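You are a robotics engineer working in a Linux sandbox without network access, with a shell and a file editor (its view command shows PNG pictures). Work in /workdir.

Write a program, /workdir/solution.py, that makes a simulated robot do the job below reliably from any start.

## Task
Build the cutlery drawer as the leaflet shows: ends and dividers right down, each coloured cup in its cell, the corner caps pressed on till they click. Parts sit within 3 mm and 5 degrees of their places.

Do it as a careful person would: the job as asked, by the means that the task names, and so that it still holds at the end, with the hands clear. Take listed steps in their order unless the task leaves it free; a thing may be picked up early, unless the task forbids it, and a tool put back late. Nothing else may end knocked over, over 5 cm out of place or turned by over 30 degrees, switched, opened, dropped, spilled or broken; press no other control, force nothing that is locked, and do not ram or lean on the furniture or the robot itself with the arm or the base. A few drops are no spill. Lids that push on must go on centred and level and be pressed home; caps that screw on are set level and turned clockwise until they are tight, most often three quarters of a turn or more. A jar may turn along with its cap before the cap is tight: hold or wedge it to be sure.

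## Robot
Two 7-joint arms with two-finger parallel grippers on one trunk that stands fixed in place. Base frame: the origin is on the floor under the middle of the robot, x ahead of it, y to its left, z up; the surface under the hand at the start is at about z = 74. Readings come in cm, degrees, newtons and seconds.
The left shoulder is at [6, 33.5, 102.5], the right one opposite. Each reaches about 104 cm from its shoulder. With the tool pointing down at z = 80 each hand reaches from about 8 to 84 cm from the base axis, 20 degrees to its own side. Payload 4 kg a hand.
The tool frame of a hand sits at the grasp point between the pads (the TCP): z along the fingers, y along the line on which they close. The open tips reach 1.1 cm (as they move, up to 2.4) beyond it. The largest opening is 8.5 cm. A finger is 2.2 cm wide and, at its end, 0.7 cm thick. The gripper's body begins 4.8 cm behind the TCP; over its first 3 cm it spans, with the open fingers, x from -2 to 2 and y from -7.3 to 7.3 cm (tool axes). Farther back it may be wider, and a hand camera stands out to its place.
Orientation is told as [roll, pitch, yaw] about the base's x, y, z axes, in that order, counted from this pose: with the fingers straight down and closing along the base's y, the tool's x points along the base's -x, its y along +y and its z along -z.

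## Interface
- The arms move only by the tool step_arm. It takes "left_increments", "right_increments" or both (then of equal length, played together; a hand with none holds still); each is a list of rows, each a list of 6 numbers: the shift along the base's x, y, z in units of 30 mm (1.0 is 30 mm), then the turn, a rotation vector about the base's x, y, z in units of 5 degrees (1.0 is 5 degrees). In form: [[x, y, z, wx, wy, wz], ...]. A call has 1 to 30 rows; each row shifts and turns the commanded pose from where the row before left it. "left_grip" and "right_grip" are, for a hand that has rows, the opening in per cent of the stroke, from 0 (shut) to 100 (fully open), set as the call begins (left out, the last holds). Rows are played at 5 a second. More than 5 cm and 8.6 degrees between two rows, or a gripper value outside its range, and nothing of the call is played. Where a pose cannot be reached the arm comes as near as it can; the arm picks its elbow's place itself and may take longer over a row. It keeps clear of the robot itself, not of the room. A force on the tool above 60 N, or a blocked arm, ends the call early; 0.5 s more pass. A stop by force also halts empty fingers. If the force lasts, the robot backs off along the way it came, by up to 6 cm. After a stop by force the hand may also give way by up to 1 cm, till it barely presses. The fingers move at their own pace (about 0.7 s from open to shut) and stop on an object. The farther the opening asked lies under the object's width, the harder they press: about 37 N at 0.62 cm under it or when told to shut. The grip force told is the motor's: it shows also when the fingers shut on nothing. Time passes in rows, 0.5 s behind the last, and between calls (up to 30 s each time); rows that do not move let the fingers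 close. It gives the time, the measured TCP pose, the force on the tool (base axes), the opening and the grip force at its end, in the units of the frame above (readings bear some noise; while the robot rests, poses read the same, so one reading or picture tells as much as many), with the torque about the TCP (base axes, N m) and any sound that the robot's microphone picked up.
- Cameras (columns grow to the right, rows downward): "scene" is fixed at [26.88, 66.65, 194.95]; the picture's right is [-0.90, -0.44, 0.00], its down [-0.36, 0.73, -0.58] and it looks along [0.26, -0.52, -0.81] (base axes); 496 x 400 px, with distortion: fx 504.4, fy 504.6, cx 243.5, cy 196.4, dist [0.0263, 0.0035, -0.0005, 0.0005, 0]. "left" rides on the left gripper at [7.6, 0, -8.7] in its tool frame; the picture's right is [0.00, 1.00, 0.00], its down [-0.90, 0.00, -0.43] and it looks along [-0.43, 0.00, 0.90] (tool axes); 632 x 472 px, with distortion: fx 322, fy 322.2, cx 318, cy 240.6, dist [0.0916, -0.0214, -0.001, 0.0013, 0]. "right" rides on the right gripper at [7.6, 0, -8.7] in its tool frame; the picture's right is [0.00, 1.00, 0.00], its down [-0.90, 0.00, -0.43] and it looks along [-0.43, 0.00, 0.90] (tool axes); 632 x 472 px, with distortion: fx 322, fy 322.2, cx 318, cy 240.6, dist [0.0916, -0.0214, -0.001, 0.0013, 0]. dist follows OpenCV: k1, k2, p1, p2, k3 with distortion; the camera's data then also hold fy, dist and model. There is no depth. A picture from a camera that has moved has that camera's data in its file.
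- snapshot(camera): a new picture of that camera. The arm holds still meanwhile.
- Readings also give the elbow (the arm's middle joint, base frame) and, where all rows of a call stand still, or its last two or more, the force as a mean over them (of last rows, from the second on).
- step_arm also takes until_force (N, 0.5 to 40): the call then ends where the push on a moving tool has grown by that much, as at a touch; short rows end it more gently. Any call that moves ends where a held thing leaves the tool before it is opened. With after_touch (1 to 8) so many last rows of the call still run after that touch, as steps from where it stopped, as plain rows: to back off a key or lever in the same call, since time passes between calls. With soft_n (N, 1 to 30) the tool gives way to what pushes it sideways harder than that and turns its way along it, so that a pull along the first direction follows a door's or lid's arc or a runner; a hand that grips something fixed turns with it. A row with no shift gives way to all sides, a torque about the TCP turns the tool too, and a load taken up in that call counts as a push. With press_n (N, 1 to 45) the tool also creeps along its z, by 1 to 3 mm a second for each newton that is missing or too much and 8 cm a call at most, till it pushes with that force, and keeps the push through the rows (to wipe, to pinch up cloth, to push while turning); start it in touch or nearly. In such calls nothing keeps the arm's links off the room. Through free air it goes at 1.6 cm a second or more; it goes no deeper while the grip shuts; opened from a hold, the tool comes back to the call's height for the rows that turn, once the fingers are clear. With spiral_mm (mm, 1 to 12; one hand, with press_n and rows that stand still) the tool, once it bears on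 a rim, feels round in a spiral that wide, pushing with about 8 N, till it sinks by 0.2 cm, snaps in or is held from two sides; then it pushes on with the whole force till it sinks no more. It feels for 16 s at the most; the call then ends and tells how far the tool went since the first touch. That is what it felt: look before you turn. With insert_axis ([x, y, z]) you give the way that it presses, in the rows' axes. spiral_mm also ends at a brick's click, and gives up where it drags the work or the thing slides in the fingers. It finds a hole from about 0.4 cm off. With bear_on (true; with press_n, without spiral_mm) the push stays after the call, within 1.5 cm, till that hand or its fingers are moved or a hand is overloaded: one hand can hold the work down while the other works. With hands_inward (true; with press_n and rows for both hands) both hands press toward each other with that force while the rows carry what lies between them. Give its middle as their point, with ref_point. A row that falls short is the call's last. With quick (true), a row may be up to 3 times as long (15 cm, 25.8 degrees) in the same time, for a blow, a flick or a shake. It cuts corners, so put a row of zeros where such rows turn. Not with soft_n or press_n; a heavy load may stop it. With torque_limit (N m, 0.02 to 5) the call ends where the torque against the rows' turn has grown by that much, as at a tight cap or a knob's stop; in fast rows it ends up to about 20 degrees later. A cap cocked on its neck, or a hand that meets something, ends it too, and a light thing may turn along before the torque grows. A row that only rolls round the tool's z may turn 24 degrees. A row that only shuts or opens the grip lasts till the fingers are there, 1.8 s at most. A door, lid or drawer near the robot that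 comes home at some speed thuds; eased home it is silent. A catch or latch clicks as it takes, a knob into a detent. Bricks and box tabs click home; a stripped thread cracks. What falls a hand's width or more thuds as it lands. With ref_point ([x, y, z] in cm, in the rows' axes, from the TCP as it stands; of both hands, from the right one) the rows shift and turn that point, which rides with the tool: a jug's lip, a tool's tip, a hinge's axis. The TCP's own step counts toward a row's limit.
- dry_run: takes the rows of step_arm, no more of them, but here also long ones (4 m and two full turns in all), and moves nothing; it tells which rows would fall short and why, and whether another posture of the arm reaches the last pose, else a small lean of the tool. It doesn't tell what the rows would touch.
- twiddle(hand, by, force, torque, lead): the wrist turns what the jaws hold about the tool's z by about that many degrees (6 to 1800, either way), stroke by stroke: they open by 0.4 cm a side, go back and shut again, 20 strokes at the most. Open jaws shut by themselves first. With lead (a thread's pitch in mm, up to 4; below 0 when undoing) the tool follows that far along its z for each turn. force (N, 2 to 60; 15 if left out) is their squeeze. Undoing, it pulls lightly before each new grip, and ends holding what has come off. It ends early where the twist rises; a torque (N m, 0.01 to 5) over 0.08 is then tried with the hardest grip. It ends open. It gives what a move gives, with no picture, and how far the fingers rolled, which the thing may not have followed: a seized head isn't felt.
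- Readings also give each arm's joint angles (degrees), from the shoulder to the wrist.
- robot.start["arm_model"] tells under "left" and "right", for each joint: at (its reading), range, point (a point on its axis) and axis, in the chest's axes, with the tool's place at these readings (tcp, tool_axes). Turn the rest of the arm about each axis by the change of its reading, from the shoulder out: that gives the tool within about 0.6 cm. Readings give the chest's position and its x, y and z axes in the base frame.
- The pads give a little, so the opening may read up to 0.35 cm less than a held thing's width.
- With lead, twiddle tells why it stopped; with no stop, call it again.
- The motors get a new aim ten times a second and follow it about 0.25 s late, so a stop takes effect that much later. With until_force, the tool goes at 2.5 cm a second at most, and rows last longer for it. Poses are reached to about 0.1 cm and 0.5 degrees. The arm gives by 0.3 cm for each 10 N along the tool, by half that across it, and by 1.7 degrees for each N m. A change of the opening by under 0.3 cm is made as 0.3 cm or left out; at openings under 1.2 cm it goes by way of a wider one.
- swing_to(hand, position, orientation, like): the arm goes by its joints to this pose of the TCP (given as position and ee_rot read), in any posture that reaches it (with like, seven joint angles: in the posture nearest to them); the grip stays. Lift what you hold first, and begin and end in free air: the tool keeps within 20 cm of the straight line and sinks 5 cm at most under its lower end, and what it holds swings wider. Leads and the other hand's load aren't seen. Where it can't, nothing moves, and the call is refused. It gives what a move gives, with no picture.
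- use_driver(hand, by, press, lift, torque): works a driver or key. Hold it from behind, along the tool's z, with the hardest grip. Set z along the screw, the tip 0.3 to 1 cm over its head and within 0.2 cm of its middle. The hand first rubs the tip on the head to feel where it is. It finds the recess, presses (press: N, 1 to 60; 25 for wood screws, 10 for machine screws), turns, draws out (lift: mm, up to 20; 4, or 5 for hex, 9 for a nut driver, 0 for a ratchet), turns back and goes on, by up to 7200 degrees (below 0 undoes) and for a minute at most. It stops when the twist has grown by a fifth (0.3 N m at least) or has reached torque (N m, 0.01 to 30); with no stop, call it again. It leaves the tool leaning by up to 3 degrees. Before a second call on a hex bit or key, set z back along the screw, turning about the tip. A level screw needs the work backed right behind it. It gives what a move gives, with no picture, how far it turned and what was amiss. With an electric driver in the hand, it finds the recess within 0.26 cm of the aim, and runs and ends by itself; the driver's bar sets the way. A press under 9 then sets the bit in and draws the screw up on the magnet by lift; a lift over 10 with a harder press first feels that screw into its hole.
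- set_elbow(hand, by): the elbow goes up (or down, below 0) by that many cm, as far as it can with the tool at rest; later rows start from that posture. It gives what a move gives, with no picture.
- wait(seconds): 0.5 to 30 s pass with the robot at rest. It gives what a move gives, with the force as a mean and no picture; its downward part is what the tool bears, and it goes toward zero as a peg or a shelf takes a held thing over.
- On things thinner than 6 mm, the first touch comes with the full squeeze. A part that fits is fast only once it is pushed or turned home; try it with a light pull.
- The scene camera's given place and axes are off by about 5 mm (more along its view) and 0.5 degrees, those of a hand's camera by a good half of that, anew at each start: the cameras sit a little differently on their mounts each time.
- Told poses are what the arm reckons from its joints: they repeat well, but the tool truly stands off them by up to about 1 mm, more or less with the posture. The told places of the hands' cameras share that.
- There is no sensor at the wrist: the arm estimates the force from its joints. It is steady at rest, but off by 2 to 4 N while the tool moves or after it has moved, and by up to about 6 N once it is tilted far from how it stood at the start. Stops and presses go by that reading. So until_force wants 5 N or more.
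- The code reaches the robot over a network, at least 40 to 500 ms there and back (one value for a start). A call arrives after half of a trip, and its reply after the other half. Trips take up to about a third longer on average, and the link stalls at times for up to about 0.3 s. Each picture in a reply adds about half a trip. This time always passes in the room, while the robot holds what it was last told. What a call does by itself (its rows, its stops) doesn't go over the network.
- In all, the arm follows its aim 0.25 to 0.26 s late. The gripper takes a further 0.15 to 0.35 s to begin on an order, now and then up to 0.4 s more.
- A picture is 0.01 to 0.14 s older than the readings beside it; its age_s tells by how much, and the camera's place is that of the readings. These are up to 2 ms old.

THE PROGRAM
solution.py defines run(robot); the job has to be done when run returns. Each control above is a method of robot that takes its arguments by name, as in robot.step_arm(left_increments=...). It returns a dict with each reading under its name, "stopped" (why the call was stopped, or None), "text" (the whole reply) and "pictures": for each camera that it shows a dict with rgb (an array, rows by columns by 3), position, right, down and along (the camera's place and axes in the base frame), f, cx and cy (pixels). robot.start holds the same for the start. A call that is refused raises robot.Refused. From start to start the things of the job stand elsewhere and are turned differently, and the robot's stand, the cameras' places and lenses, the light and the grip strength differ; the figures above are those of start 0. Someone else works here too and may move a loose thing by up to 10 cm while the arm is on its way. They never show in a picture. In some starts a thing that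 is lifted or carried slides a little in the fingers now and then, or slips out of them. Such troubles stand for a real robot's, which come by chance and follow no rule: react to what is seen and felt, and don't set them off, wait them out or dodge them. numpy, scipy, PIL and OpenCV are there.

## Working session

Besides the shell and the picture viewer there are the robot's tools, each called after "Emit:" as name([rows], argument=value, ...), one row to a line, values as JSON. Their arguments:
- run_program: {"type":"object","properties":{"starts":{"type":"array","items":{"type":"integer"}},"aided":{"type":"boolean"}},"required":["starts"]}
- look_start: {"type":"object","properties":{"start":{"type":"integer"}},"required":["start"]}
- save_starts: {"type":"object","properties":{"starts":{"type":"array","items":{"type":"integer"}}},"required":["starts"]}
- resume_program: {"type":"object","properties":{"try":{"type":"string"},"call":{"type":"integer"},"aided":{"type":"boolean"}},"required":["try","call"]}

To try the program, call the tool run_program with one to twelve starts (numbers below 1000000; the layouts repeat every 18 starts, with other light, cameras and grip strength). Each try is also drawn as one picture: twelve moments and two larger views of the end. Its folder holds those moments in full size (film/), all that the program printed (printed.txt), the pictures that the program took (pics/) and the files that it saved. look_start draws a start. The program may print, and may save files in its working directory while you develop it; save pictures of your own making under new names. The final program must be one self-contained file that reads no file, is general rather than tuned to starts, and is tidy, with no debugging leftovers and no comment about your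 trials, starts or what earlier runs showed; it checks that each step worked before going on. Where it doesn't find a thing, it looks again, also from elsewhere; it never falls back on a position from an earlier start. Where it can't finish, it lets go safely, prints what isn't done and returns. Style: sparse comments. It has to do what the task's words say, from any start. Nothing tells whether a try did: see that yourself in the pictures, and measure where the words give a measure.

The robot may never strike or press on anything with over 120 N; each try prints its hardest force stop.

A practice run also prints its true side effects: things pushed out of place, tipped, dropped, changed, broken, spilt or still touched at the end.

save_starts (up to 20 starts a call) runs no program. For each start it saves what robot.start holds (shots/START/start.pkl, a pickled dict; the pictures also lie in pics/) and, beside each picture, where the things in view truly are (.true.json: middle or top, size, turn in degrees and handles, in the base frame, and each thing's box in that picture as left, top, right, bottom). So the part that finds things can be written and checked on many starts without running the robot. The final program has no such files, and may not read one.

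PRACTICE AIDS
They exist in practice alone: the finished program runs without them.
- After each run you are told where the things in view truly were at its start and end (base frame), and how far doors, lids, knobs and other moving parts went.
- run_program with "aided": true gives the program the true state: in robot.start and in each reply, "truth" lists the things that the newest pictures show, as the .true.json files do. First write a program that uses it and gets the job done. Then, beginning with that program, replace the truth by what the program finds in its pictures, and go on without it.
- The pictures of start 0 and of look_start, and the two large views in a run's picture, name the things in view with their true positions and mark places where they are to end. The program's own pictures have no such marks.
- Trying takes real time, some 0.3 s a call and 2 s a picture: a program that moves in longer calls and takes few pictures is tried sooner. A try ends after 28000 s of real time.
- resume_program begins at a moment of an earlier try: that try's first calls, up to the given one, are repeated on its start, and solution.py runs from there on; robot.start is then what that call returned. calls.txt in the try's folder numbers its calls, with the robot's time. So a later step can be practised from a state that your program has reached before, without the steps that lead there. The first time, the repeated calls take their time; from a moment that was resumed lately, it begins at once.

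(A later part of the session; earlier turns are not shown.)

Emit:
run_program(starts=[8,5,7,3,2,4])

```text
start 8: the program crashed; ended at 425 s after 236 calls; force stops 1, the hardest at 61 N; side effects: cd long is still touched; cd shell is still touched; picture: runs/023_start8/film.png
truly, at the start (base frame, cm): drawer shell middle [57.1, -8.0, 78.1], turned -92.0 degrees; drawer back middle [54.9, -33.3, 77.3], turned -92.0 degrees; cutlery drawer front middle [56.1, 21.2, 78.6], turned -104.0 degrees; cross divider middle [58.4, -38.4, 77.2], turned -8.0 degrees; long divider middle [33.3, -5.5, 77.2], turned -92.0 degrees; cross divider middle [57.8, -42.9, 77.2], turned -8.0 degrees; long divider middle [37.8, -5.7, 77.2], turned -92.0 degrees; drawer cup middle [50.1, 44.7, 77.3], turned 117.0 degrees; drawer cup middle [61.6, 33.1, 77.3], turned -82.0 degrees; drawer cup middle [40.6, 33.9, 77.3], turned -116.0 degrees; corner cap middle [40.4, 23.8, 74.6], turned -152.0 degrees; corner cap middle [30.2, 19.7, 74.6], turned 170.0 degrees; corner cap middle [34.1, -34.6, 74.6], turned 43.0 degrees; corner cap middle [41.6, -43.6, 74.6], turned -22.0 degrees; long stand middle [35.6, -5.6, 75.0], turned -92.0 degrees; short stand middle [58.1, -40.7, 75.0], turned -8.0 degrees
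truly, at the end (base frame, cm): drawer shell middle [57.1, -8.0, 78.1], turned -92.0 degrees; drawer back middle [56.4, -26.6, 78.1], turned 88.0 degrees; cutlery drawer front middle [57.9, 13.5, 79.4], turned -92.0 degrees; cross divider middle [56.7, -19.9, 77.5], turned -2.0 degrees; long divider middle [45.1, -8.1, 81.4], turned -92.0 degrees; cross divider middle [56.9, -13.5, 77.5], turned -2.0 degrees; long divider middle [60.3, -8.1, 77.5], turned -92.0 degrees; drawer cup middle [50.1, 44.7, 77.3], turned 117.0 degrees; drawer cup middle [61.6, 33.1, 77.3], turned -82.0 degrees; drawer cup middle [40.6, 33.9, 77.3], turned -116.0 degrees; corner cap middle [40.4, 23.8, 74.6], turned -152.0 degrees; corner cap middle [30.2, 19.7, 74.6], turned 170.0 degrees; corner cap middle [34.1, -34.6, 74.6], turned 43.0 degrees; corner cap middle [41.6, -43.6, 74.6], turned -22.0 degrees; long stand middle [35.6, -5.6, 75.0], turned -92.0 degrees; drawer leaflet middle [81.8, -11.6, 87.3], turned -90.0 degrees
-0.1 ] [ 0.07  0.09  0.08  0.04 -0.06  0.07]
   at 8.83 8.82 0.05 [ 0.03  0.01 -8.83  0.01 -0.06  0.06]
   seen 87 shell [57.07 -7.93 74.01] -92.09 0.45
   in hand 0.92 [ 0.    0.04 -0.04  0.03 -0.01 -0.03] [ 0.06  0.08  0.07  0.03 -0.06  0.05]
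   at 7.51 7.5 0.03 [ 0.01 -0.01 -7.51  0.01 -0.03  0.06]
   seen 89 shell [57.1  -7.93 74.03] -92.1 0.29
a long divider: the shell is not where it was
    travel miss left [ 0.03 -0.01 -1.65 -0.07  0.92 -0.1 ] 131.5 (57.82373730812359, np.float64(54.773918733088436), np.float64(134.59659682388272))
    left 423.1 stopped in row 4 (left hand): the force on the tool passed its limit at 61 N (the readings are from after the stop); the commanded pose is now the measured one  [-1.8  2.1  2.4] 0.6
    travel miss left [-0.09  0.04 -1.67 -0.07  0.92 -0.4 ] 131.9 (57.82373730812359, np.float64(54.773918733088436), np.float64(134.59659682388272))
    travel miss left [-0.1   0.03 -1.66  0.03  0.92 -0.3 ] 131.8 (57.82373730812359, np.float64(54.773918733088436), np.float64(134.59659682388272))
Traceback (most recent call last):
  File "solution.py", line 1442, in build
    self.install(step)
    ~~~~~~~~~~~~^^^^^^
  File "solution.py", line 1413, in install
    self.set_in(arm, goal)
    ~~~~~~~~~~~^^^^^^^^^^^
  File "solution.py", line 1298, in set_in
    self.measure(arm, watched)
    ~~~~~~~~~~~~^^^^^^^^^^^^^^
  File "solution.py", line 1270, in measure
    self.confirm(views, shell)
    ~~~~~~~~~~~~^^^^^^^^^^^^^^
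  File "solution.py", line 1239, in confirm
    raise Trouble(f"the {thing.name} is not where it was")
<run_path>.Trouble: the shell is not where it was

During handling of the above exception, another exception occurred:

Traceback (most recent call last):
  File "solution.py", line 1454, in run
    Builder(robot).build()
    ~~~~~~~~~~~~~~~~~~~~^^
  File "solution.py", line 1446, in build
    self.recover()
    ~~~~~~~~~~~~^^
  File "solution.py", line 1432, in recover
    self.put_down(arm, move)
    ~~~~~~~~~~~~~^^^^^^^^^^^
  File "solution.py", line 1329, in put_down
    arm.travel(raised(T, 3) @ arm.hold)
    ~~~~~~~~~~^^^^^^^^^^^^^^^^^^^^^^^^^
  File "solution.py", line 975, in travel
    raise Trouble(f"the {self.hand} hand has no free way")
<run_path>.Trouble: the left hand has no free way

start 5: the program ran to its end; ended at 998 s after 443 calls; force stops 0; side effects: none; picture: runs/023_start5/film.png
truly, at the start (base frame, cm): drawer shell middle [51.9, -4.3, 78.1], turned 87.0 degrees; drawer back middle [53.8, -28.4, 77.3], turned -93.0 degrees; cutlery drawer front middle [62.7, 25.9, 78.6], turned -89.0 degrees; cross divider middle [60.1, -35.7, 77.2], turned 11.0 degrees; long divider middle [30.5, -10.7, 77.2], turned -87.0 degrees; cross divider middle [61.0, -40.1, 77.2], turned 11.0 degrees; long divider middle [35.0, -10.4, 77.2], turned -87.0 degrees; drawer cup middle [43.5, 27.4, 77.3], turned -83.0 degrees; drawer cup middle [71.0, 39.4, 77.3], turned 180.0 degrees; drawer cup middle [41.9, 37.3, 77.3], turned -159.0 degrees; corner cap middle [31.4, 31.3, 74.6], turned -89.0 degrees; corner cap middle [31.2, 19.3, 74.6], turned -110.0 degrees; corner cap middle [38.8, -40.1, 74.6], turned 100.0 degrees; corner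 cap middle [43.6, -54.8, 74.6], turned -60.0 degrees; short stand middle [60.5, -37.9, 75.0], turned 11.0 degrees; long stand middle [32.7, -10.6, 75.0], turned -87.0 degrees
truly, at the end (base frame, cm): drawer shell middle [51.9, -4.5, 78.1], turned 87.0 degrees; drawer back middle [52.9, 14.1, 78.1], turned -93.0 degrees; cutlery drawer front middle [50.7, -26.0, 79.4], turned 87.0 degrees; long divider middle [55.1, -4.7, 77.5], turned 87.0 degrees; cross divider middle [52.2, 1.0, 77.5], turned -3.0 degrees; long divider middle [48.7, -4.3, 77.5], turned 87.0 degrees; drawer cup middle [43.5, 27.4, 77.3], turned -83.0 degrees; drawer cup middle [71.0, 39.4, 77.3], turned 180.0 degrees; drawer cup middle [51.0, 19.0, 77.3], turned 177.0 degrees; corner cap middle [31.4, 31.3, 74.6], turned -89.0 degrees; corner cap middle [31.2, 19.3, 74.6], turned -110.0 degrees; corner cap middle [38.8, -40.1, 74.6], turned 100.0 degrees; corner cap middle [43.6, -54.8, 74.6], turned -60.0 degrees
  0.05 -0.   -0.01  0.02  0.01] [-0.05  0.11 -0.02  0.05 -0.06 -0.01]
   at 1.67 1.56 0.04 [-0.01 -0.03 -1.62 -0.19 -0.2  -0.06]
   seen 105 shell [51.83 -4.46 74.05] 86.78 0.44
   in hand 0.97 [ 0.01 -0.02 -0.03  0.1  -0.09  0.01] [-0.06  0.11 -0.01  0.07 -0.04 -0.03]
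   at -0.1 -0.18 0.07 [-0.05 -0.03  0.14 -0.09  0.44 -0.05]
   seen 107 shell [51.89 -4.57 74.05] 86.85 0.75
   inspect long divider 0.98 -0.06 0.17 [ 0.16 -0.03 -0.08 -0.05 -1.76  0.05]
== 6 the teal cup clock 583.5 cpu 82
 plan the teal cup 0.11 0.11 left
   seen 108 teal cup [41.87 37.32 73.97] 110.56 0.84
   seen 109 teal cup [41.87 37.33 73.97] 110.53 0.93
   gripped 5.59 [-0.01 -0.03 -0.09 -0.08 -0.14 -0.17]
   watch [ 18.74   6.66 -26.08]
   seen 111 shell [51.94 -4.59 74.  ] 86.91 0.01
the teal cup: the shell is not where it was
   watch [ 18.8    6.8  -25.76]
   in hand 0.87 [ 0.09 -0.   -0.09 -0.38 -0.53 -0.41] [-0.03  0.09  0.01  0.04  0.01  0.03]
== 7 the teal cup clock 666.5 cpu 88
 plan the teal cup 0.0 0.0 left
   seen 117 teal cup [51.05 18.94 73.99] 86.97 0.97
   seen 118 teal cup [51.07 18.94 74.  ] 86.77 0.97
   gripped 5.59 [-0.02 -0.02 -0.09  0.09 -0.    0.17]
   watch [ 18.73   6.82 -25.84]
   seen 120 shell [51.96 -4.59 74.  ] 86.91 0.01
the teal cup: the shell is not where it was
   watch [ 18.63   6.72 -25.79]
   in hand 0.85 [ 0.08  0.03 -0.14 -0.25 -0.54  0.09] [-0.03  0.06  0.01  0.03  0.01  0.03]
    left 753.9 stopped in row 8 (left hand): force  [-0.4  0.2  2.9] 5.59
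== 8 the teal cup clock 768.3 cpu 97
    cannot follow right 0 0 0
 plan the teal cup 0.0 0.0 left
   seen 126 teal cup [51.04 18.91 73.99] 87.32 0.97
   seen 127 teal cup [51.04 18.88 73.99] 87.28 0.96
   gripped 5.59 [ 0.03 -0.08 -0.08  0.29 -0.01 -0.12]
   watch [ 18.75   6.7  -25.66]
   seen 129 shell [51.95 -4.57 74.01] 86.87 0.01
the teal cup: the shell is not where it was
   watch [ 15.26  12.86 -25.87]
   in hand 0.88 [ 0.08  0.04 -0.11 -0.06 -0.48 -0.55] [-0.01  0.05  0.01  0.02 -0.01  0.02]
== 9 the teal cup clock 883.6 cpu 116
    cannot follow right 0 0 0
 plan the teal cup 0.0 0.0 left
   seen 135 teal cup [54.05 18.91 74.  ] 87.32 0.95
   seen 136 teal cup [54.04 18.92 74.  ] 87.69 0.98
   gripped 5.59 [-0.02 -0.04 -0.06 -0.02 -0.1  -0.11]
   watch [ 18.66   6.68 -25.76]
   seen 138 shell [51.94 -4.58 73.99] 86.91 0.02
the teal cup: the shell is not where it was
   watch [ 18.78   6.84 -25.82]
   in hand 0.88 [ 0.09 -0.03 -0.11 -0.44 -0.6  -0.35] [-0.04  0.07  0.    0.03  0.01  0.03]

start 7: the program ran to its end; ended at 1228 s after 685 calls; force stops 0; side effects: none; picture: runs/023_start7/film.png
truly, at the start (base frame, cm): drawer shell middle [57.3, -0.1, 78.1], turned -103.0 degrees; drawer back middle [63.7, -27.2, 77.3], turned -101.0 degrees; cutlery drawer front middle [46.9, 33.9, 78.6], turned -90.0 degrees; cross divider middle [64.3, -33.9, 77.2], turned 8.0 degrees; long divider middle [33.8, -7.2, 77.2], turned -86.0 degrees; cross divider middle [65.0, -38.4, 77.2], turned 8.0 degrees; long divider middle [38.3, -6.9, 77.2], turned -86.0 degrees; drawer cup middle [55.5, 43.1, 77.3], turned -102.0 degrees; drawer cup middle [77.9, 39.3, 77.3], turned -10.0 degrees; drawer cup middle [36.0, 47.9, 77.3], turned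 94.0 degrees; corner cap middle [30.0, 20.8, 74.6], turned 134.0 degrees; corner cap middle [43.5, 26.2, 74.6], turned -106.0 degrees; corner cap middle [28.0, -18.9, 74.6], turned -137.0 degrees; corner cap middle [36.6, -31.6, 74.6], turned 127.0 degrees; long stand middle [36.0, -7.1, 75.0], turned -86.0 degrees; short stand middle [64.7, -36.2, 75.0], turned 8.0 degrees
truly, at the end (base frame, cm): drawer shell middle [57.1, -0.9, 78.1], turned -103.0 degrees; drawer back middle [52.9, -19.0, 78.1], turned 77.0 degrees; cutlery drawer front middle [61.9, 20.1, 79.4], turned -103.0 degrees; cross divider middle [54.4, -12.5, 77.5], turned -13.0 degrees; long divider middle [53.9, -0.2, 77.5], turned -103.0 degrees; cross divider middle [55.8, -6.3, 77.5], turned -13.0 degrees; long divider middle [60.2, -1.6, 77.5], turned -103.0 degrees; drawer cup middle [47.4, -14.1, 78.1], turned 166.0 degrees; drawer cup middle [53.6, -15.7, 78.1], turned -13.0 degrees; drawer cup middle [59.9, -17.1, 78.1], turned -12.0 degrees; corner cap middle [63.6, -24.1, 75.0], turned -168.0 degrees; corner cap middle [62.8, -21.2, 82.2], turned -51.0 degrees; corner cap middle [43.1, -16.7, 82.3], turned -168.0 degrees; corner cap middle [36.6, -31.6, 74.6], turned 127.0 degrees
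   0.34 -0.  ]
   seen 227 shell [57.08 -0.91 74.03] -102.88 0.0
a corner cap: the shell is not where it was
== 15 a corner cap clock 1054.7 cpu 186
 plan a corner cap 0.0 0.0 left
   seen 231 corner cap [ 43.11 -16.81  81.58] 17.27 0.75
   seen 232 corner cap [ 43.14 -16.82  81.58] 16.77 0.76
   gripped 2.08 [ 0.04 -0.06 -0.07 -0.11 -0.3  -0.43]
   watch [ -2.49  13.72 -20.3 ]
   seen 234 shell [57.11 -0.92 73.99] -102.9 0.75
   in hand 0.53 [ 0.02 -0.01 -0.04  0.01  0.32 -0.  ] [-0.04 -0.08 -0.02 -0.08 -0.05  0.  ]
   at 2.75 2.75 0.03 [ 0.03 -0.   -2.75  0.13 -0.13  0.01]
   seen 236 shell [57.11 -0.92 73.99] -102.87 0.72
   in hand 0.59 [-0.04  0.    0.09 -0.04 -0.19 -0.  ] [-0.01 -0.09 -0.04 -0.08 -0.02  0.02]
   at 1.52 1.52 0.09 [ 0.09 -0.   -1.52  0.16  0.11  0.03]
   seen 238 shell [57.1 -0.9 74. ] -102.88 0.78
   in hand 0.59 [-0.01  0.    0.    0.09 -0.16  0.  ] [-0.01 -0.05 -0.03 -0.08 -0.    0.01]
   at 0.12 0.12 0.11 [-0.09  0.06 -0.12  0.09  0.35 -0.  ]
   seen 240 shell [57.1  -0.86 74.01] -102.89 0.78
   inspect corner cap 0.83 0.12 0.15 [ 0.14 -0.04  0.12 -0.31  0.37 -0.  ]
   seen 241 shell [57.07 -0.92 74.03] -102.88 0.0
a corner cap: the shell is not where it was
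== 16 a corner cap clock 1140.2 cpu 201
 plan a corner cap 0.0 0.0 left
   seen 245 corner cap [ 43.1  -16.81  81.56] 17.31 0.8
   seen 246 corner cap [ 43.15 -16.8   81.57] 17.09 0.67
   gripped 2.08 [ 0.07 -0.02  0.04  0.09  0.07 -0.11]
   watch [ -2.52  13.75 -20.2 ]
   seen 248 shell [57.1  -0.91 74.02] -102.9 0.75
   in hand 0.74 [ 0.06  0.    0.01  0.4  -0.1  -0.  ] [-0.05 -0.09 -0.02 -0.06 -0.03  0.01]
   at 2.87 2.87 0.02 [-0.01  0.01 -2.87 -0.31 -0.43  0.03]
   seen 250 shell [57.12 -0.93 73.99] -102.87 0.75
   in hand 0.62 [-0.08  0.    0.16 -0.2  -0.26 -0.  ] [-0.01 -0.1  -0.03 -0.09 -0.02  0.02]
   at 1.54 1.54 0.14 [ 0.13  0.03 -1.54 -0.22  0.41  0.08]
   seen 252 shell [57.09 -0.91 74.01] -102.86 0.79
   in hand 0.84 [-0.07 -0.02  0.1  -0.02 -0.38  0.  ] [-0.02 -0.08 -0.   -0.1  -0.    0.05]
   at 1.47 1.47 0.07 [ 0.07 -0.01 -1.47  0.43  0.48  0.07]
   seen 254 shell [57.09 -0.93 74.01] -102.9 0.78
   in hand 0.75 [ 0.04  0.01 -0.06  0.05 -0.27 -0.  ] [-0.03 -0.09 -0.01 -0.1  -0.01  0.01]
   at 0.16 0.16 0.13 [-0.11  0.06 -0.16 -0.03  0.37 -0.33]
   seen 256 shell [57.12 -0.87 74.01] -102.89 0.75
   inspect corner cap 0.85 0.12 0.18 [ 0.18  0.    0.12 -0.36  0.47 -0.  ]
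   seen 257 shell [57.06 -0.94 74.05] -102.87 0.0
a corner cap: the shell is not where it was

start 3: the program ran to its end; ended at 812 s after 396 calls; force stops 0; side effects: none; picture: runs/023_start3/film.png
truly, at the start (base frame, cm): drawer shell middle [62.3, -11.9, 78.1], turned 78.0 degrees; drawer back middle [58.0, -35.5, 77.3], turned -90.0 degrees; cutlery drawer front middle [60.9, 21.9, 78.6], turned -85.0 degrees; cross divider middle [61.7, -44.2, 77.2], turned 33.0 degrees; long divider middle [37.8, -9.7, 77.2], turned -89.0 degrees; cross divider middle [64.1, -47.9, 77.2], turned 33.0 degrees; long divider middle [42.3, -9.6, 77.2], turned -89.0 degrees; drawer cup middle [60.1, 31.8, 77.3], turned -93.0 degrees; drawer cup middle [82.7, 31.7, 77.3], turned 141.0 degrees; drawer cup middle [45.0, 38.1, 77.3], turned 21.0 degrees; corner cap middle [36.6, 25.9, 74.6], turned -119.0 degrees; corner cap middle [59.1, 13.8, 74.6], turned 84.0 degrees; corner cap middle [50.4, -43.9, 74.6], turned 48.0 degrees; corner cap middle [35.7, -34.4, 74.6], turned -23.0 degrees; short stand middle [62.9, -46.0, 75.0], turned 33.0 degrees; long stand middle [40.1, -9.7, 75.0], turned -89.0 degrees
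truly, at the end (base frame, cm): drawer shell middle [62.3, -11.8, 78.1], turned 78.0 degrees; drawer back middle [66.1, 6.4, 78.1], turned -102.0 degrees; cutlery drawer front middle [57.9, -32.9, 79.4], turned 78.0 degrees; cross divider middle [64.7, -0.2, 77.5], turned -12.0 degrees; long divider middle [40.7, -9.6, 76.3], turned -90.0 degrees; cross divider middle [63.4, -6.5, 77.5], turned -12.0 degrees; long divider middle [59.1, -11.2, 77.5], turned 78.0 degrees; drawer cup middle [60.1, 31.8, 77.3], turned -93.0 degrees; drawer cup middle [82.7, 31.7, 77.3], turned 141.0 degrees; drawer cup middle [45.0, 38.1, 77.3], turned 21.0 degrees; corner cap middle [36.6, 25.9, 74.6], turned -119.0 degrees; corner cap middle [59.1, 13.8, 74.6], turned 84.0 degrees; corner cap middle [50.4, -43.9, 74.6], turned 48.0 degrees; corner cap middle [35.7, -34.4, 74.6], turned -23.0 degrees
s divider 0.95 0.0 0.04 [ 0.    0.03 -0.01  0.16  0.04 -0.04]
== 4 a long divider clock 315.3 cpu 57
 plan a long divider 0.12 0.12 right
   seen 70 long divider [42.34 -9.69 74.49] -88.84 0.94
   seen 71 long divider [42.34 -9.69 74.49] -88.72 0.96
   gripped 0.59 [ 0.    0.06 -0.07 -0.12  0.21  0.08]
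   watch [ 18.74  -6.74 -25.73]
   seen 73 shell [ 62.33 -11.88  73.97] 78.28 0.82
   in hand 0.94 [ 0.02 -0.07 -0.09  0.03 -0.36 -0.26] [ 0.06 -0.    0.06  0.01 -0.06  0.02]
   at 8.88 8.64 0.21 [ 0.05 -0.   -8.76 -0.29  0.35  0.52]
   seen 75 shell [ 62.34 -11.88  73.98] 78.26 0.8
   in hand 0.96 [ 0.01  0.01  0.   -0.03 -0.14 -0.02] [ 0.05  0.    0.07  0.02 -0.07  0.01]
   at 7.57 7.51 0.09 [-0.04  0.07 -7.54  0.13  0.21 -0.04]
   seen 77 shell [ 62.32 -11.88  73.98] 78.27 0.76
   in hand 0.96 [-0.02 -0.    0.02  0.04  0.17 -0.04] [ 0.07  0.    0.07  0.   -0.04  0.01]
   at 5.78 5.69 0.09 [ 0.02 -0.09 -5.74  0.14  0.05  0.03]
   seen 79 shell [ 62.32 -11.87  74.  ] 78.3 0.5
   in hand 0.94 [ 0.01 -0.   -0.04  0.05 -0.05 -0.03] [ 0.08 -0.    0.09  0.02 -0.03  0.03]
   at 3.16 3.05 0.05 [-0.03  0.   -3.11 -0.23 -0.2   0.08]
   seen 81 shell [ 62.32 -11.88  73.96] 78.35 0.53
   in hand 0.84 [-0.01 -0.01 -0.   -0.18  0.07 -0.29] [ 0.08 -0.01  0.05 -0.   -0.02  0.06]
   at 1.72 1.58 0.03 [-0.01 -0.02 -1.65  0.26  0.19  0.05]
   seen 83 shell [ 62.31 -11.88  73.98] 78.41 0.66
   in hand 0.93 [ 0.02  0.04 -0.02  0.04 -0.03  0.01] [ 0.06 -0.    0.08 -0.04 -0.01  0.08]
   at -0.01 -0.11 0.03 [-0.02 -0.02  0.06  0.16 -0.07  0.04]
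   seen 85 shell [ 62.29 -11.91  73.94] 78.33 0.83
   inspect long divider 0.99 -0.05 0.18 [ 0.13  0.08 -0.06 -0.27 -1.35  0.09]
== 5 a long divider clock 385.5 cpu 67
 plan a long divider 0.14 0.14 right
   seen 86 long divider [37.84 -9.65 74.5 ] -88.74 0.94
   seen 87 long divider [37.87 -9.65 74.5 ] -88.64 0.95
   gripped 0.59 [ 0.02 -0.02 -0.02 -0.11  0.02 -0.24]
    right 403.5 stopped in row 6 (right hand): the held thing left the tool; the commanded pose is now the measured one  [ 0.1  1.9 -2. ] 0.0
a long divider: the long divider slipped out
== 6 a long divider clock 407.3 cpu 68
a long divider: the long divider is not to be found
== 7 a long divider clock 523.7 cpu 104
a long divider: the long divider is not to be found
== 8 a long divider clock 665.4 cpu 142
    cannot follow right 0 0 0
    cannot follow right 3 0 0
    cannot follow right 3 0 1
    cannot follow right 7 0 0
a long divider: the long divider is not to be found

start 2: the program crashed; ended at 588 s after 288 calls; force stops 1, the hardest at 64 N; side effects: cd shell is still touched; cd long is still touched; picture: runs/023_start2/film.png
truly, at the start (base frame, cm): drawer shell middle [60.2, -8.2, 78.1], turned -106.0 degrees; drawer back middle [65.4, -35.1, 77.3], turned -81.0 degrees; cutlery drawer front middle [53.8, 21.1, 78.6], turned -82.0 degrees; cross divider middle [62.2, -45.1, 77.2], turned 8.0 degrees; long divider middle [34.9, -12.0, 77.2], turned -91.0 degrees; cross divider middle [62.8, -49.5, 77.2], turned 8.0 degrees; long divider middle [39.4, -12.1, 77.2], turned -91.0 degrees; drawer cup middle [54.8, 37.7, 77.3], turned -61.0 degrees; drawer cup middle [80.6, 21.3, 77.3], turned 152.0 degrees; drawer cup middle [39.3, 36.7, 77.3], turned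 90.0 degrees; corner cap middle [37.3, 20.9, 74.6], turned 54.0 degrees; corner cap middle [35.5, 12.2, 74.6], turned -118.0 degrees; corner cap middle [50.2, -40.2, 74.6], turned -77.0 degrees; corner cap middle [38.8, -51.3, 74.6], turned -78.0 degrees; long stand middle [37.2, -12.0, 75.0], turned -91.0 degrees; short stand middle [62.5, -47.3, 75.0], turned 8.0 degrees
truly, at the end (base frame, cm): drawer shell middle [60.2, -8.2, 78.1], turned -105.0 degrees; drawer back middle [55.2, -26.1, 78.1], turned 75.0 degrees; cutlery drawer front middle [65.9, 12.5, 79.4], turned -105.0 degrees; cross divider middle [57.0, -19.6, 77.5], turned -16.0 degrees; long divider middle [48.1, -8.0, 81.5], turned -105.0 degrees; cross divider middle [58.7, -13.5, 77.5], turned -16.0 degrees; long divider middle [63.3, -9.0, 77.5], turned -105.0 degrees; drawer cup middle [54.8, 37.7, 77.3], turned -61.0 degrees; drawer cup middle [80.6, 21.3, 77.3], turned 152.0 degrees; corner cap middle [37.3, 20.9, 74.6], turned 54.0 degrees; corner cap middle [35.5, 12.2, 74.6], turned -118.0 degrees; corner cap middle [50.2, -40.2, 74.6], turned -77.0 degrees; corner cap middle [38.8, -51.3, 74.6], turned -78.0 degrees; long stand middle [37.1, -12.0, 75.0], turned -91.0 degrees; drawer leaflet middle [89.9, -11.3, 87.3], turned -88.0 degrees; short stand middle [62.5, -47.3, 75.0], turned 8.0 degrees
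] [ 0.03 -0.07  0.03 -0.02  0.05 -0.03]
   at 3.13 3.06 0.07 [-0.03  0.05 -3.1  -0.04  0.22  0.06]
   seen 107 shell [60.23 -8.18 74.04] -105.4 0.39
   in hand 0.9 [-0.02 -0.06  0.02  0.08 -0.02  0.03] [ 0.01 -0.06  0.03 -0.02  0.02 -0.04]
   at 1.72 1.52 0.07 [ 0.04  0.04 -1.62  0.19 -0.43 -0.08]
   seen 109 shell [60.23 -8.2  74.02] -105.43 0.26
a long divider: the shell is not where it was
    travel miss left [ 0.06  0.1  -1.82  0.21  1.04 -0.1 ] 132.7 (59.617957656332905, np.float64(57.24065557731355), np.float64(118.27084228768086))
    left 585.6 stopped in row 4 (left hand): the force on the tool passed its limit at 64 N (the readings are from after the stop); the commanded pose is now the measured one  [-1.   2.6  3.6] 0.59
    travel miss left [ 0.03  0.05 -1.84  0.13  0.75 -0.1 ] 132.5 (59.617957656332905, np.float64(57.24065557731355), np.float64(118.27084228768086))
    travel miss left [-0.    0.06 -1.81  0.33  0.7  -0.1 ] 132.3 (59.617957656332905, np.float64(57.24065557731355), np.float64(118.27084228768086))
Traceback (most recent call last):
  File "solution.py", line 1442, in build
    self.install(step)
    ~~~~~~~~~~~~^^^^^^
  File "solution.py", line 1413, in install
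    self.set_in(arm, goal)
    ~~~~~~~~~~~^^^^^^^^^^^
  File "solution.py", line 1298, in set_in
    self.measure(arm, watched)
    ~~~~~~~~~~~~^^^^^^^^^^^^^^
  File "solution.py", line 1270, in measure
    self.confirm(views, shell)
    ~~~~~~~~~~~~^^^^^^^^^^^^^^
  File "solution.py", line 1239, in confirm
    raise Trouble(f"the {thing.name} is not where it was")
<run_path>.Trouble: the shell is not where it was

During handling of the above exception, another exception occurred:

Traceback (most recent call last):
  File "solution.py", line 1454, in run
    Builder(robot).build()
    ~~~~~~~~~~~~~~~~~~~~^^
  File "solution.py", line 1446, in build
    self.recover()
    ~~~~~~~~~~~~^^
  File "solution.py", line 1432, in recover
    self.put_down(arm, move)
    ~~~~~~~~~~~~~^^^^^^^^^^^
  File "solution.py", line 1329, in put_down
    arm.travel(raised(T, 3) @ arm.hold)
    ~~~~~~~~~~^^^^^^^^^^^^^^^^^^^^^^^^^
  File "solution.py", line 975, in travel
    raise Trouble(f"the {self.hand} hand has no free way")
<run_path>.Trouble: the left hand has no free way

start 4: the program ran to its end; ended at 902 s after 421 calls; force stops 0; side effects: none; picture: runs/023_start4/film.png
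truly, at the start (base frame, cm): drawer shell middle [61.2, -15.0, 78.1], turned 79.0 degrees; drawer back middle [61.8, -42.8, 77.3], turned -92.0 degrees; cutlery drawer front middle [60.1, 14.1, 78.6], turned -97.0 degrees; cross divider middle [57.7, -50.6, 77.2], turned 14.0 degrees; long divider middle [35.3, -17.5, 77.2], turned -91.0 degrees; cross divider middle [58.8, -55.0, 77.2], turned 14.0 degrees; long divider middle [39.8, -17.6, 77.2], turned -91.0 degrees; drawer cup middle [55.6, 26.5, 77.3], turned -21.0 degrees; drawer cup middle [74.6, 29.9, 77.3], turned -129.0 degrees; drawer cup middle [41.8, 21.8, 77.3], turned -101.0 degrees; corner cap middle [39.6, 13.8, 74.6], turned -29.0 degrees; corner cap middle [33.4, 4.0, 74.6], turned 59.0 degrees; corner cap middle [45.4, -40.6, 74.6], turned -69.0 degrees; corner cap middle [36.8, -42.2, 74.6], turned 135.0 degrees; long stand middle [37.5, -17.5, 75.0], turned -91.0 degrees; short stand middle [58.2, -52.8, 75.0], turned 14.0 degrees
truly, at the end (base frame, cm): drawer shell middle [61.2, -15.0, 78.1], turned 79.0 degrees; drawer back middle [64.9, 3.3, 78.1], turned -101.0 degrees; cutlery drawer front middle [57.0, -36.1, 79.4], turned 79.0 degrees; long divider middle [64.3, -15.6, 77.5], turned 79.0 degrees; long divider middle [58.1, -14.3, 77.5], turned 79.0 degrees; drawer cup middle [55.6, 26.5, 77.3], turned -21.0 degrees; drawer cup middle [74.6, 29.9, 77.3], turned -129.0 degrees; drawer cup middle [57.0, 10.0, 77.3], turned 169.0 degrees; corner cap middle [39.6, 13.8, 74.6], turned -29.0 degrees; corner cap middle [33.4, 4.0, 74.6], turned 59.0 degrees; corner cap middle [45.4, -40.6, 74.6], turned -69.0 degrees; corner cap middle [36.8, -42.2, 74.6], turned 135.0 degrees;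 short stand middle [58.2, -52.8, 75.0], turned 14.0 degrees
[ 0.04  0.   -3.05 -0.03 -0.27 -0.01]
   seen 93 shell [ 61.25 -14.99  74.01] 78.67 0.82
   in hand 0.94 [ 0.01  0.03 -0.01 -0.06 -0.02 -0.1 ] [ 0.    0.02  0.02  0.05 -0.08  0.03]
   at 1.65 1.5 0.1 [-0.07 -0.05 -1.57 -0.19  0.21  0.07]
   seen 95 shell [ 61.26 -14.97  74.02] 78.65 0.5
   in hand 0.97 [-0.01 -0.05 -0.03 -0.13 -0.01  0.01] [-0.01  0.07  0.01  0.01 -0.1   0.02]
   at 0.01 -0.11 0.06 [ 0.02  0.06  0.05  0.21  0.1  -0.02]
   seen 97 shell [ 61.23 -15.02  74.02] 78.65 0.53
   inspect long divider 0.97 0.03 0.05 [-0.02 -0.03 -0.01 -0.2  -0.43  0.03]
== 6 the teal cup clock 437.5 cpu 76
 plan the teal cup 0.0 0.0 right
   seen 98 teal cup [41.79 21.75 74.01] 168.96 0.88
   seen 99 teal cup [41.77 21.79 74.  ] 169.01 0.92
   gripped 5.64 [ 0.06 -0.   -0.07 -0.01 -0.03  0.41]
   watch [  2.49 -13.73 -20.29]
   seen 101 shell [ 61.24 -15.02  74.03] 78.63 0.51
   in hand 0.77 [ 0.09 -0.02 -0.05 -0.06 -0.41  0.18] [ 0.02 -0.02  0.   -0.02 -0.05  0.05]
   at 6.66 6.6 0.17 [-0.16 -0.01 -6.63  0.11  0.53 -0.17]
   seen 103 shell [ 61.27 -15.    74.01] 78.61 0.48
   in hand 0.73 [-0.11  0.02 -0.04  0.33  1.24 -0.16] [ 0.04 -0.   -0.   -0.   -0.06  0.04]
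   at 5.41 5.25 0.14 [ 0.13 -0.04 -5.33 -0.42 -1.46 -0.09]
   seen 105 shell [ 61.23 -15.04  74.03] 78.63 0.49
   in hand 0.8 [ 0.08 -0.01  0.03 -0.2  -0.95  0.01] [ 0.   -0.02 -0.   -0.03 -0.04  0.06]
   at 5.34 5.24 0.06 [-0.06  0.02 -5.29  0.32  0.83 -0.05]
   seen 107 shell [ 61.27 -15.03  74.05] 78.64 0.57
   in hand 0.76 [ 0.07 -0.    0.03 -0.11 -0.53  0.11] [ 0.03 -0.03  0.04 -0.02 -0.05  0.06]
   at 2.53 2.46 0.08 [-0.05 -0.03 -2.5   0.17  0.61 -0.2 ]
   seen 109 shell [ 61.25 -15.04  74.03] 78.63 0.19
the teal cup: the shell is not where it was
   watch [ -6.97 -12.13 -20.23]
   in hand 0.8 [-0.06  0.02 -0.04 -0.02  0.22  0.2 ] [ 0.04  0.01 -0.02  0.01 -0.02  0.01]
== 7 the teal cup clock 514.6 cpu 86
the teal cup: the shell is not to be found
== 8 the teal cup clock 623.1 cpu 139
the teal cup: the shell is not to be found
== 9 the teal cup clock 762.8 cpu 194
 plan the teal cup 0.0 0.0 left
   seen 141 teal cup [51.05  7.   74.  ] 168.66 0.86
   seen 142 teal cup [51.03  7.   74.  ] 168.41 0.88
   gripped 5.61 [-0.02 -0.09 -0.06 -0.   -0.01 -0.19]
   watch [ 18.63   6.88 -25.88]
   seen 144 shell [ 61.24 -15.04  73.99] 78.68 0.06
the teal cup: the shell is not where it was
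   watch [ 18.71   6.74 -25.89]
   in hand 0.75 [ 0.05 -0.01 -0.06 -0.37 -0.23 -0.39] [-0.03  0.04  0.    0.01  0.01  0.02]
```

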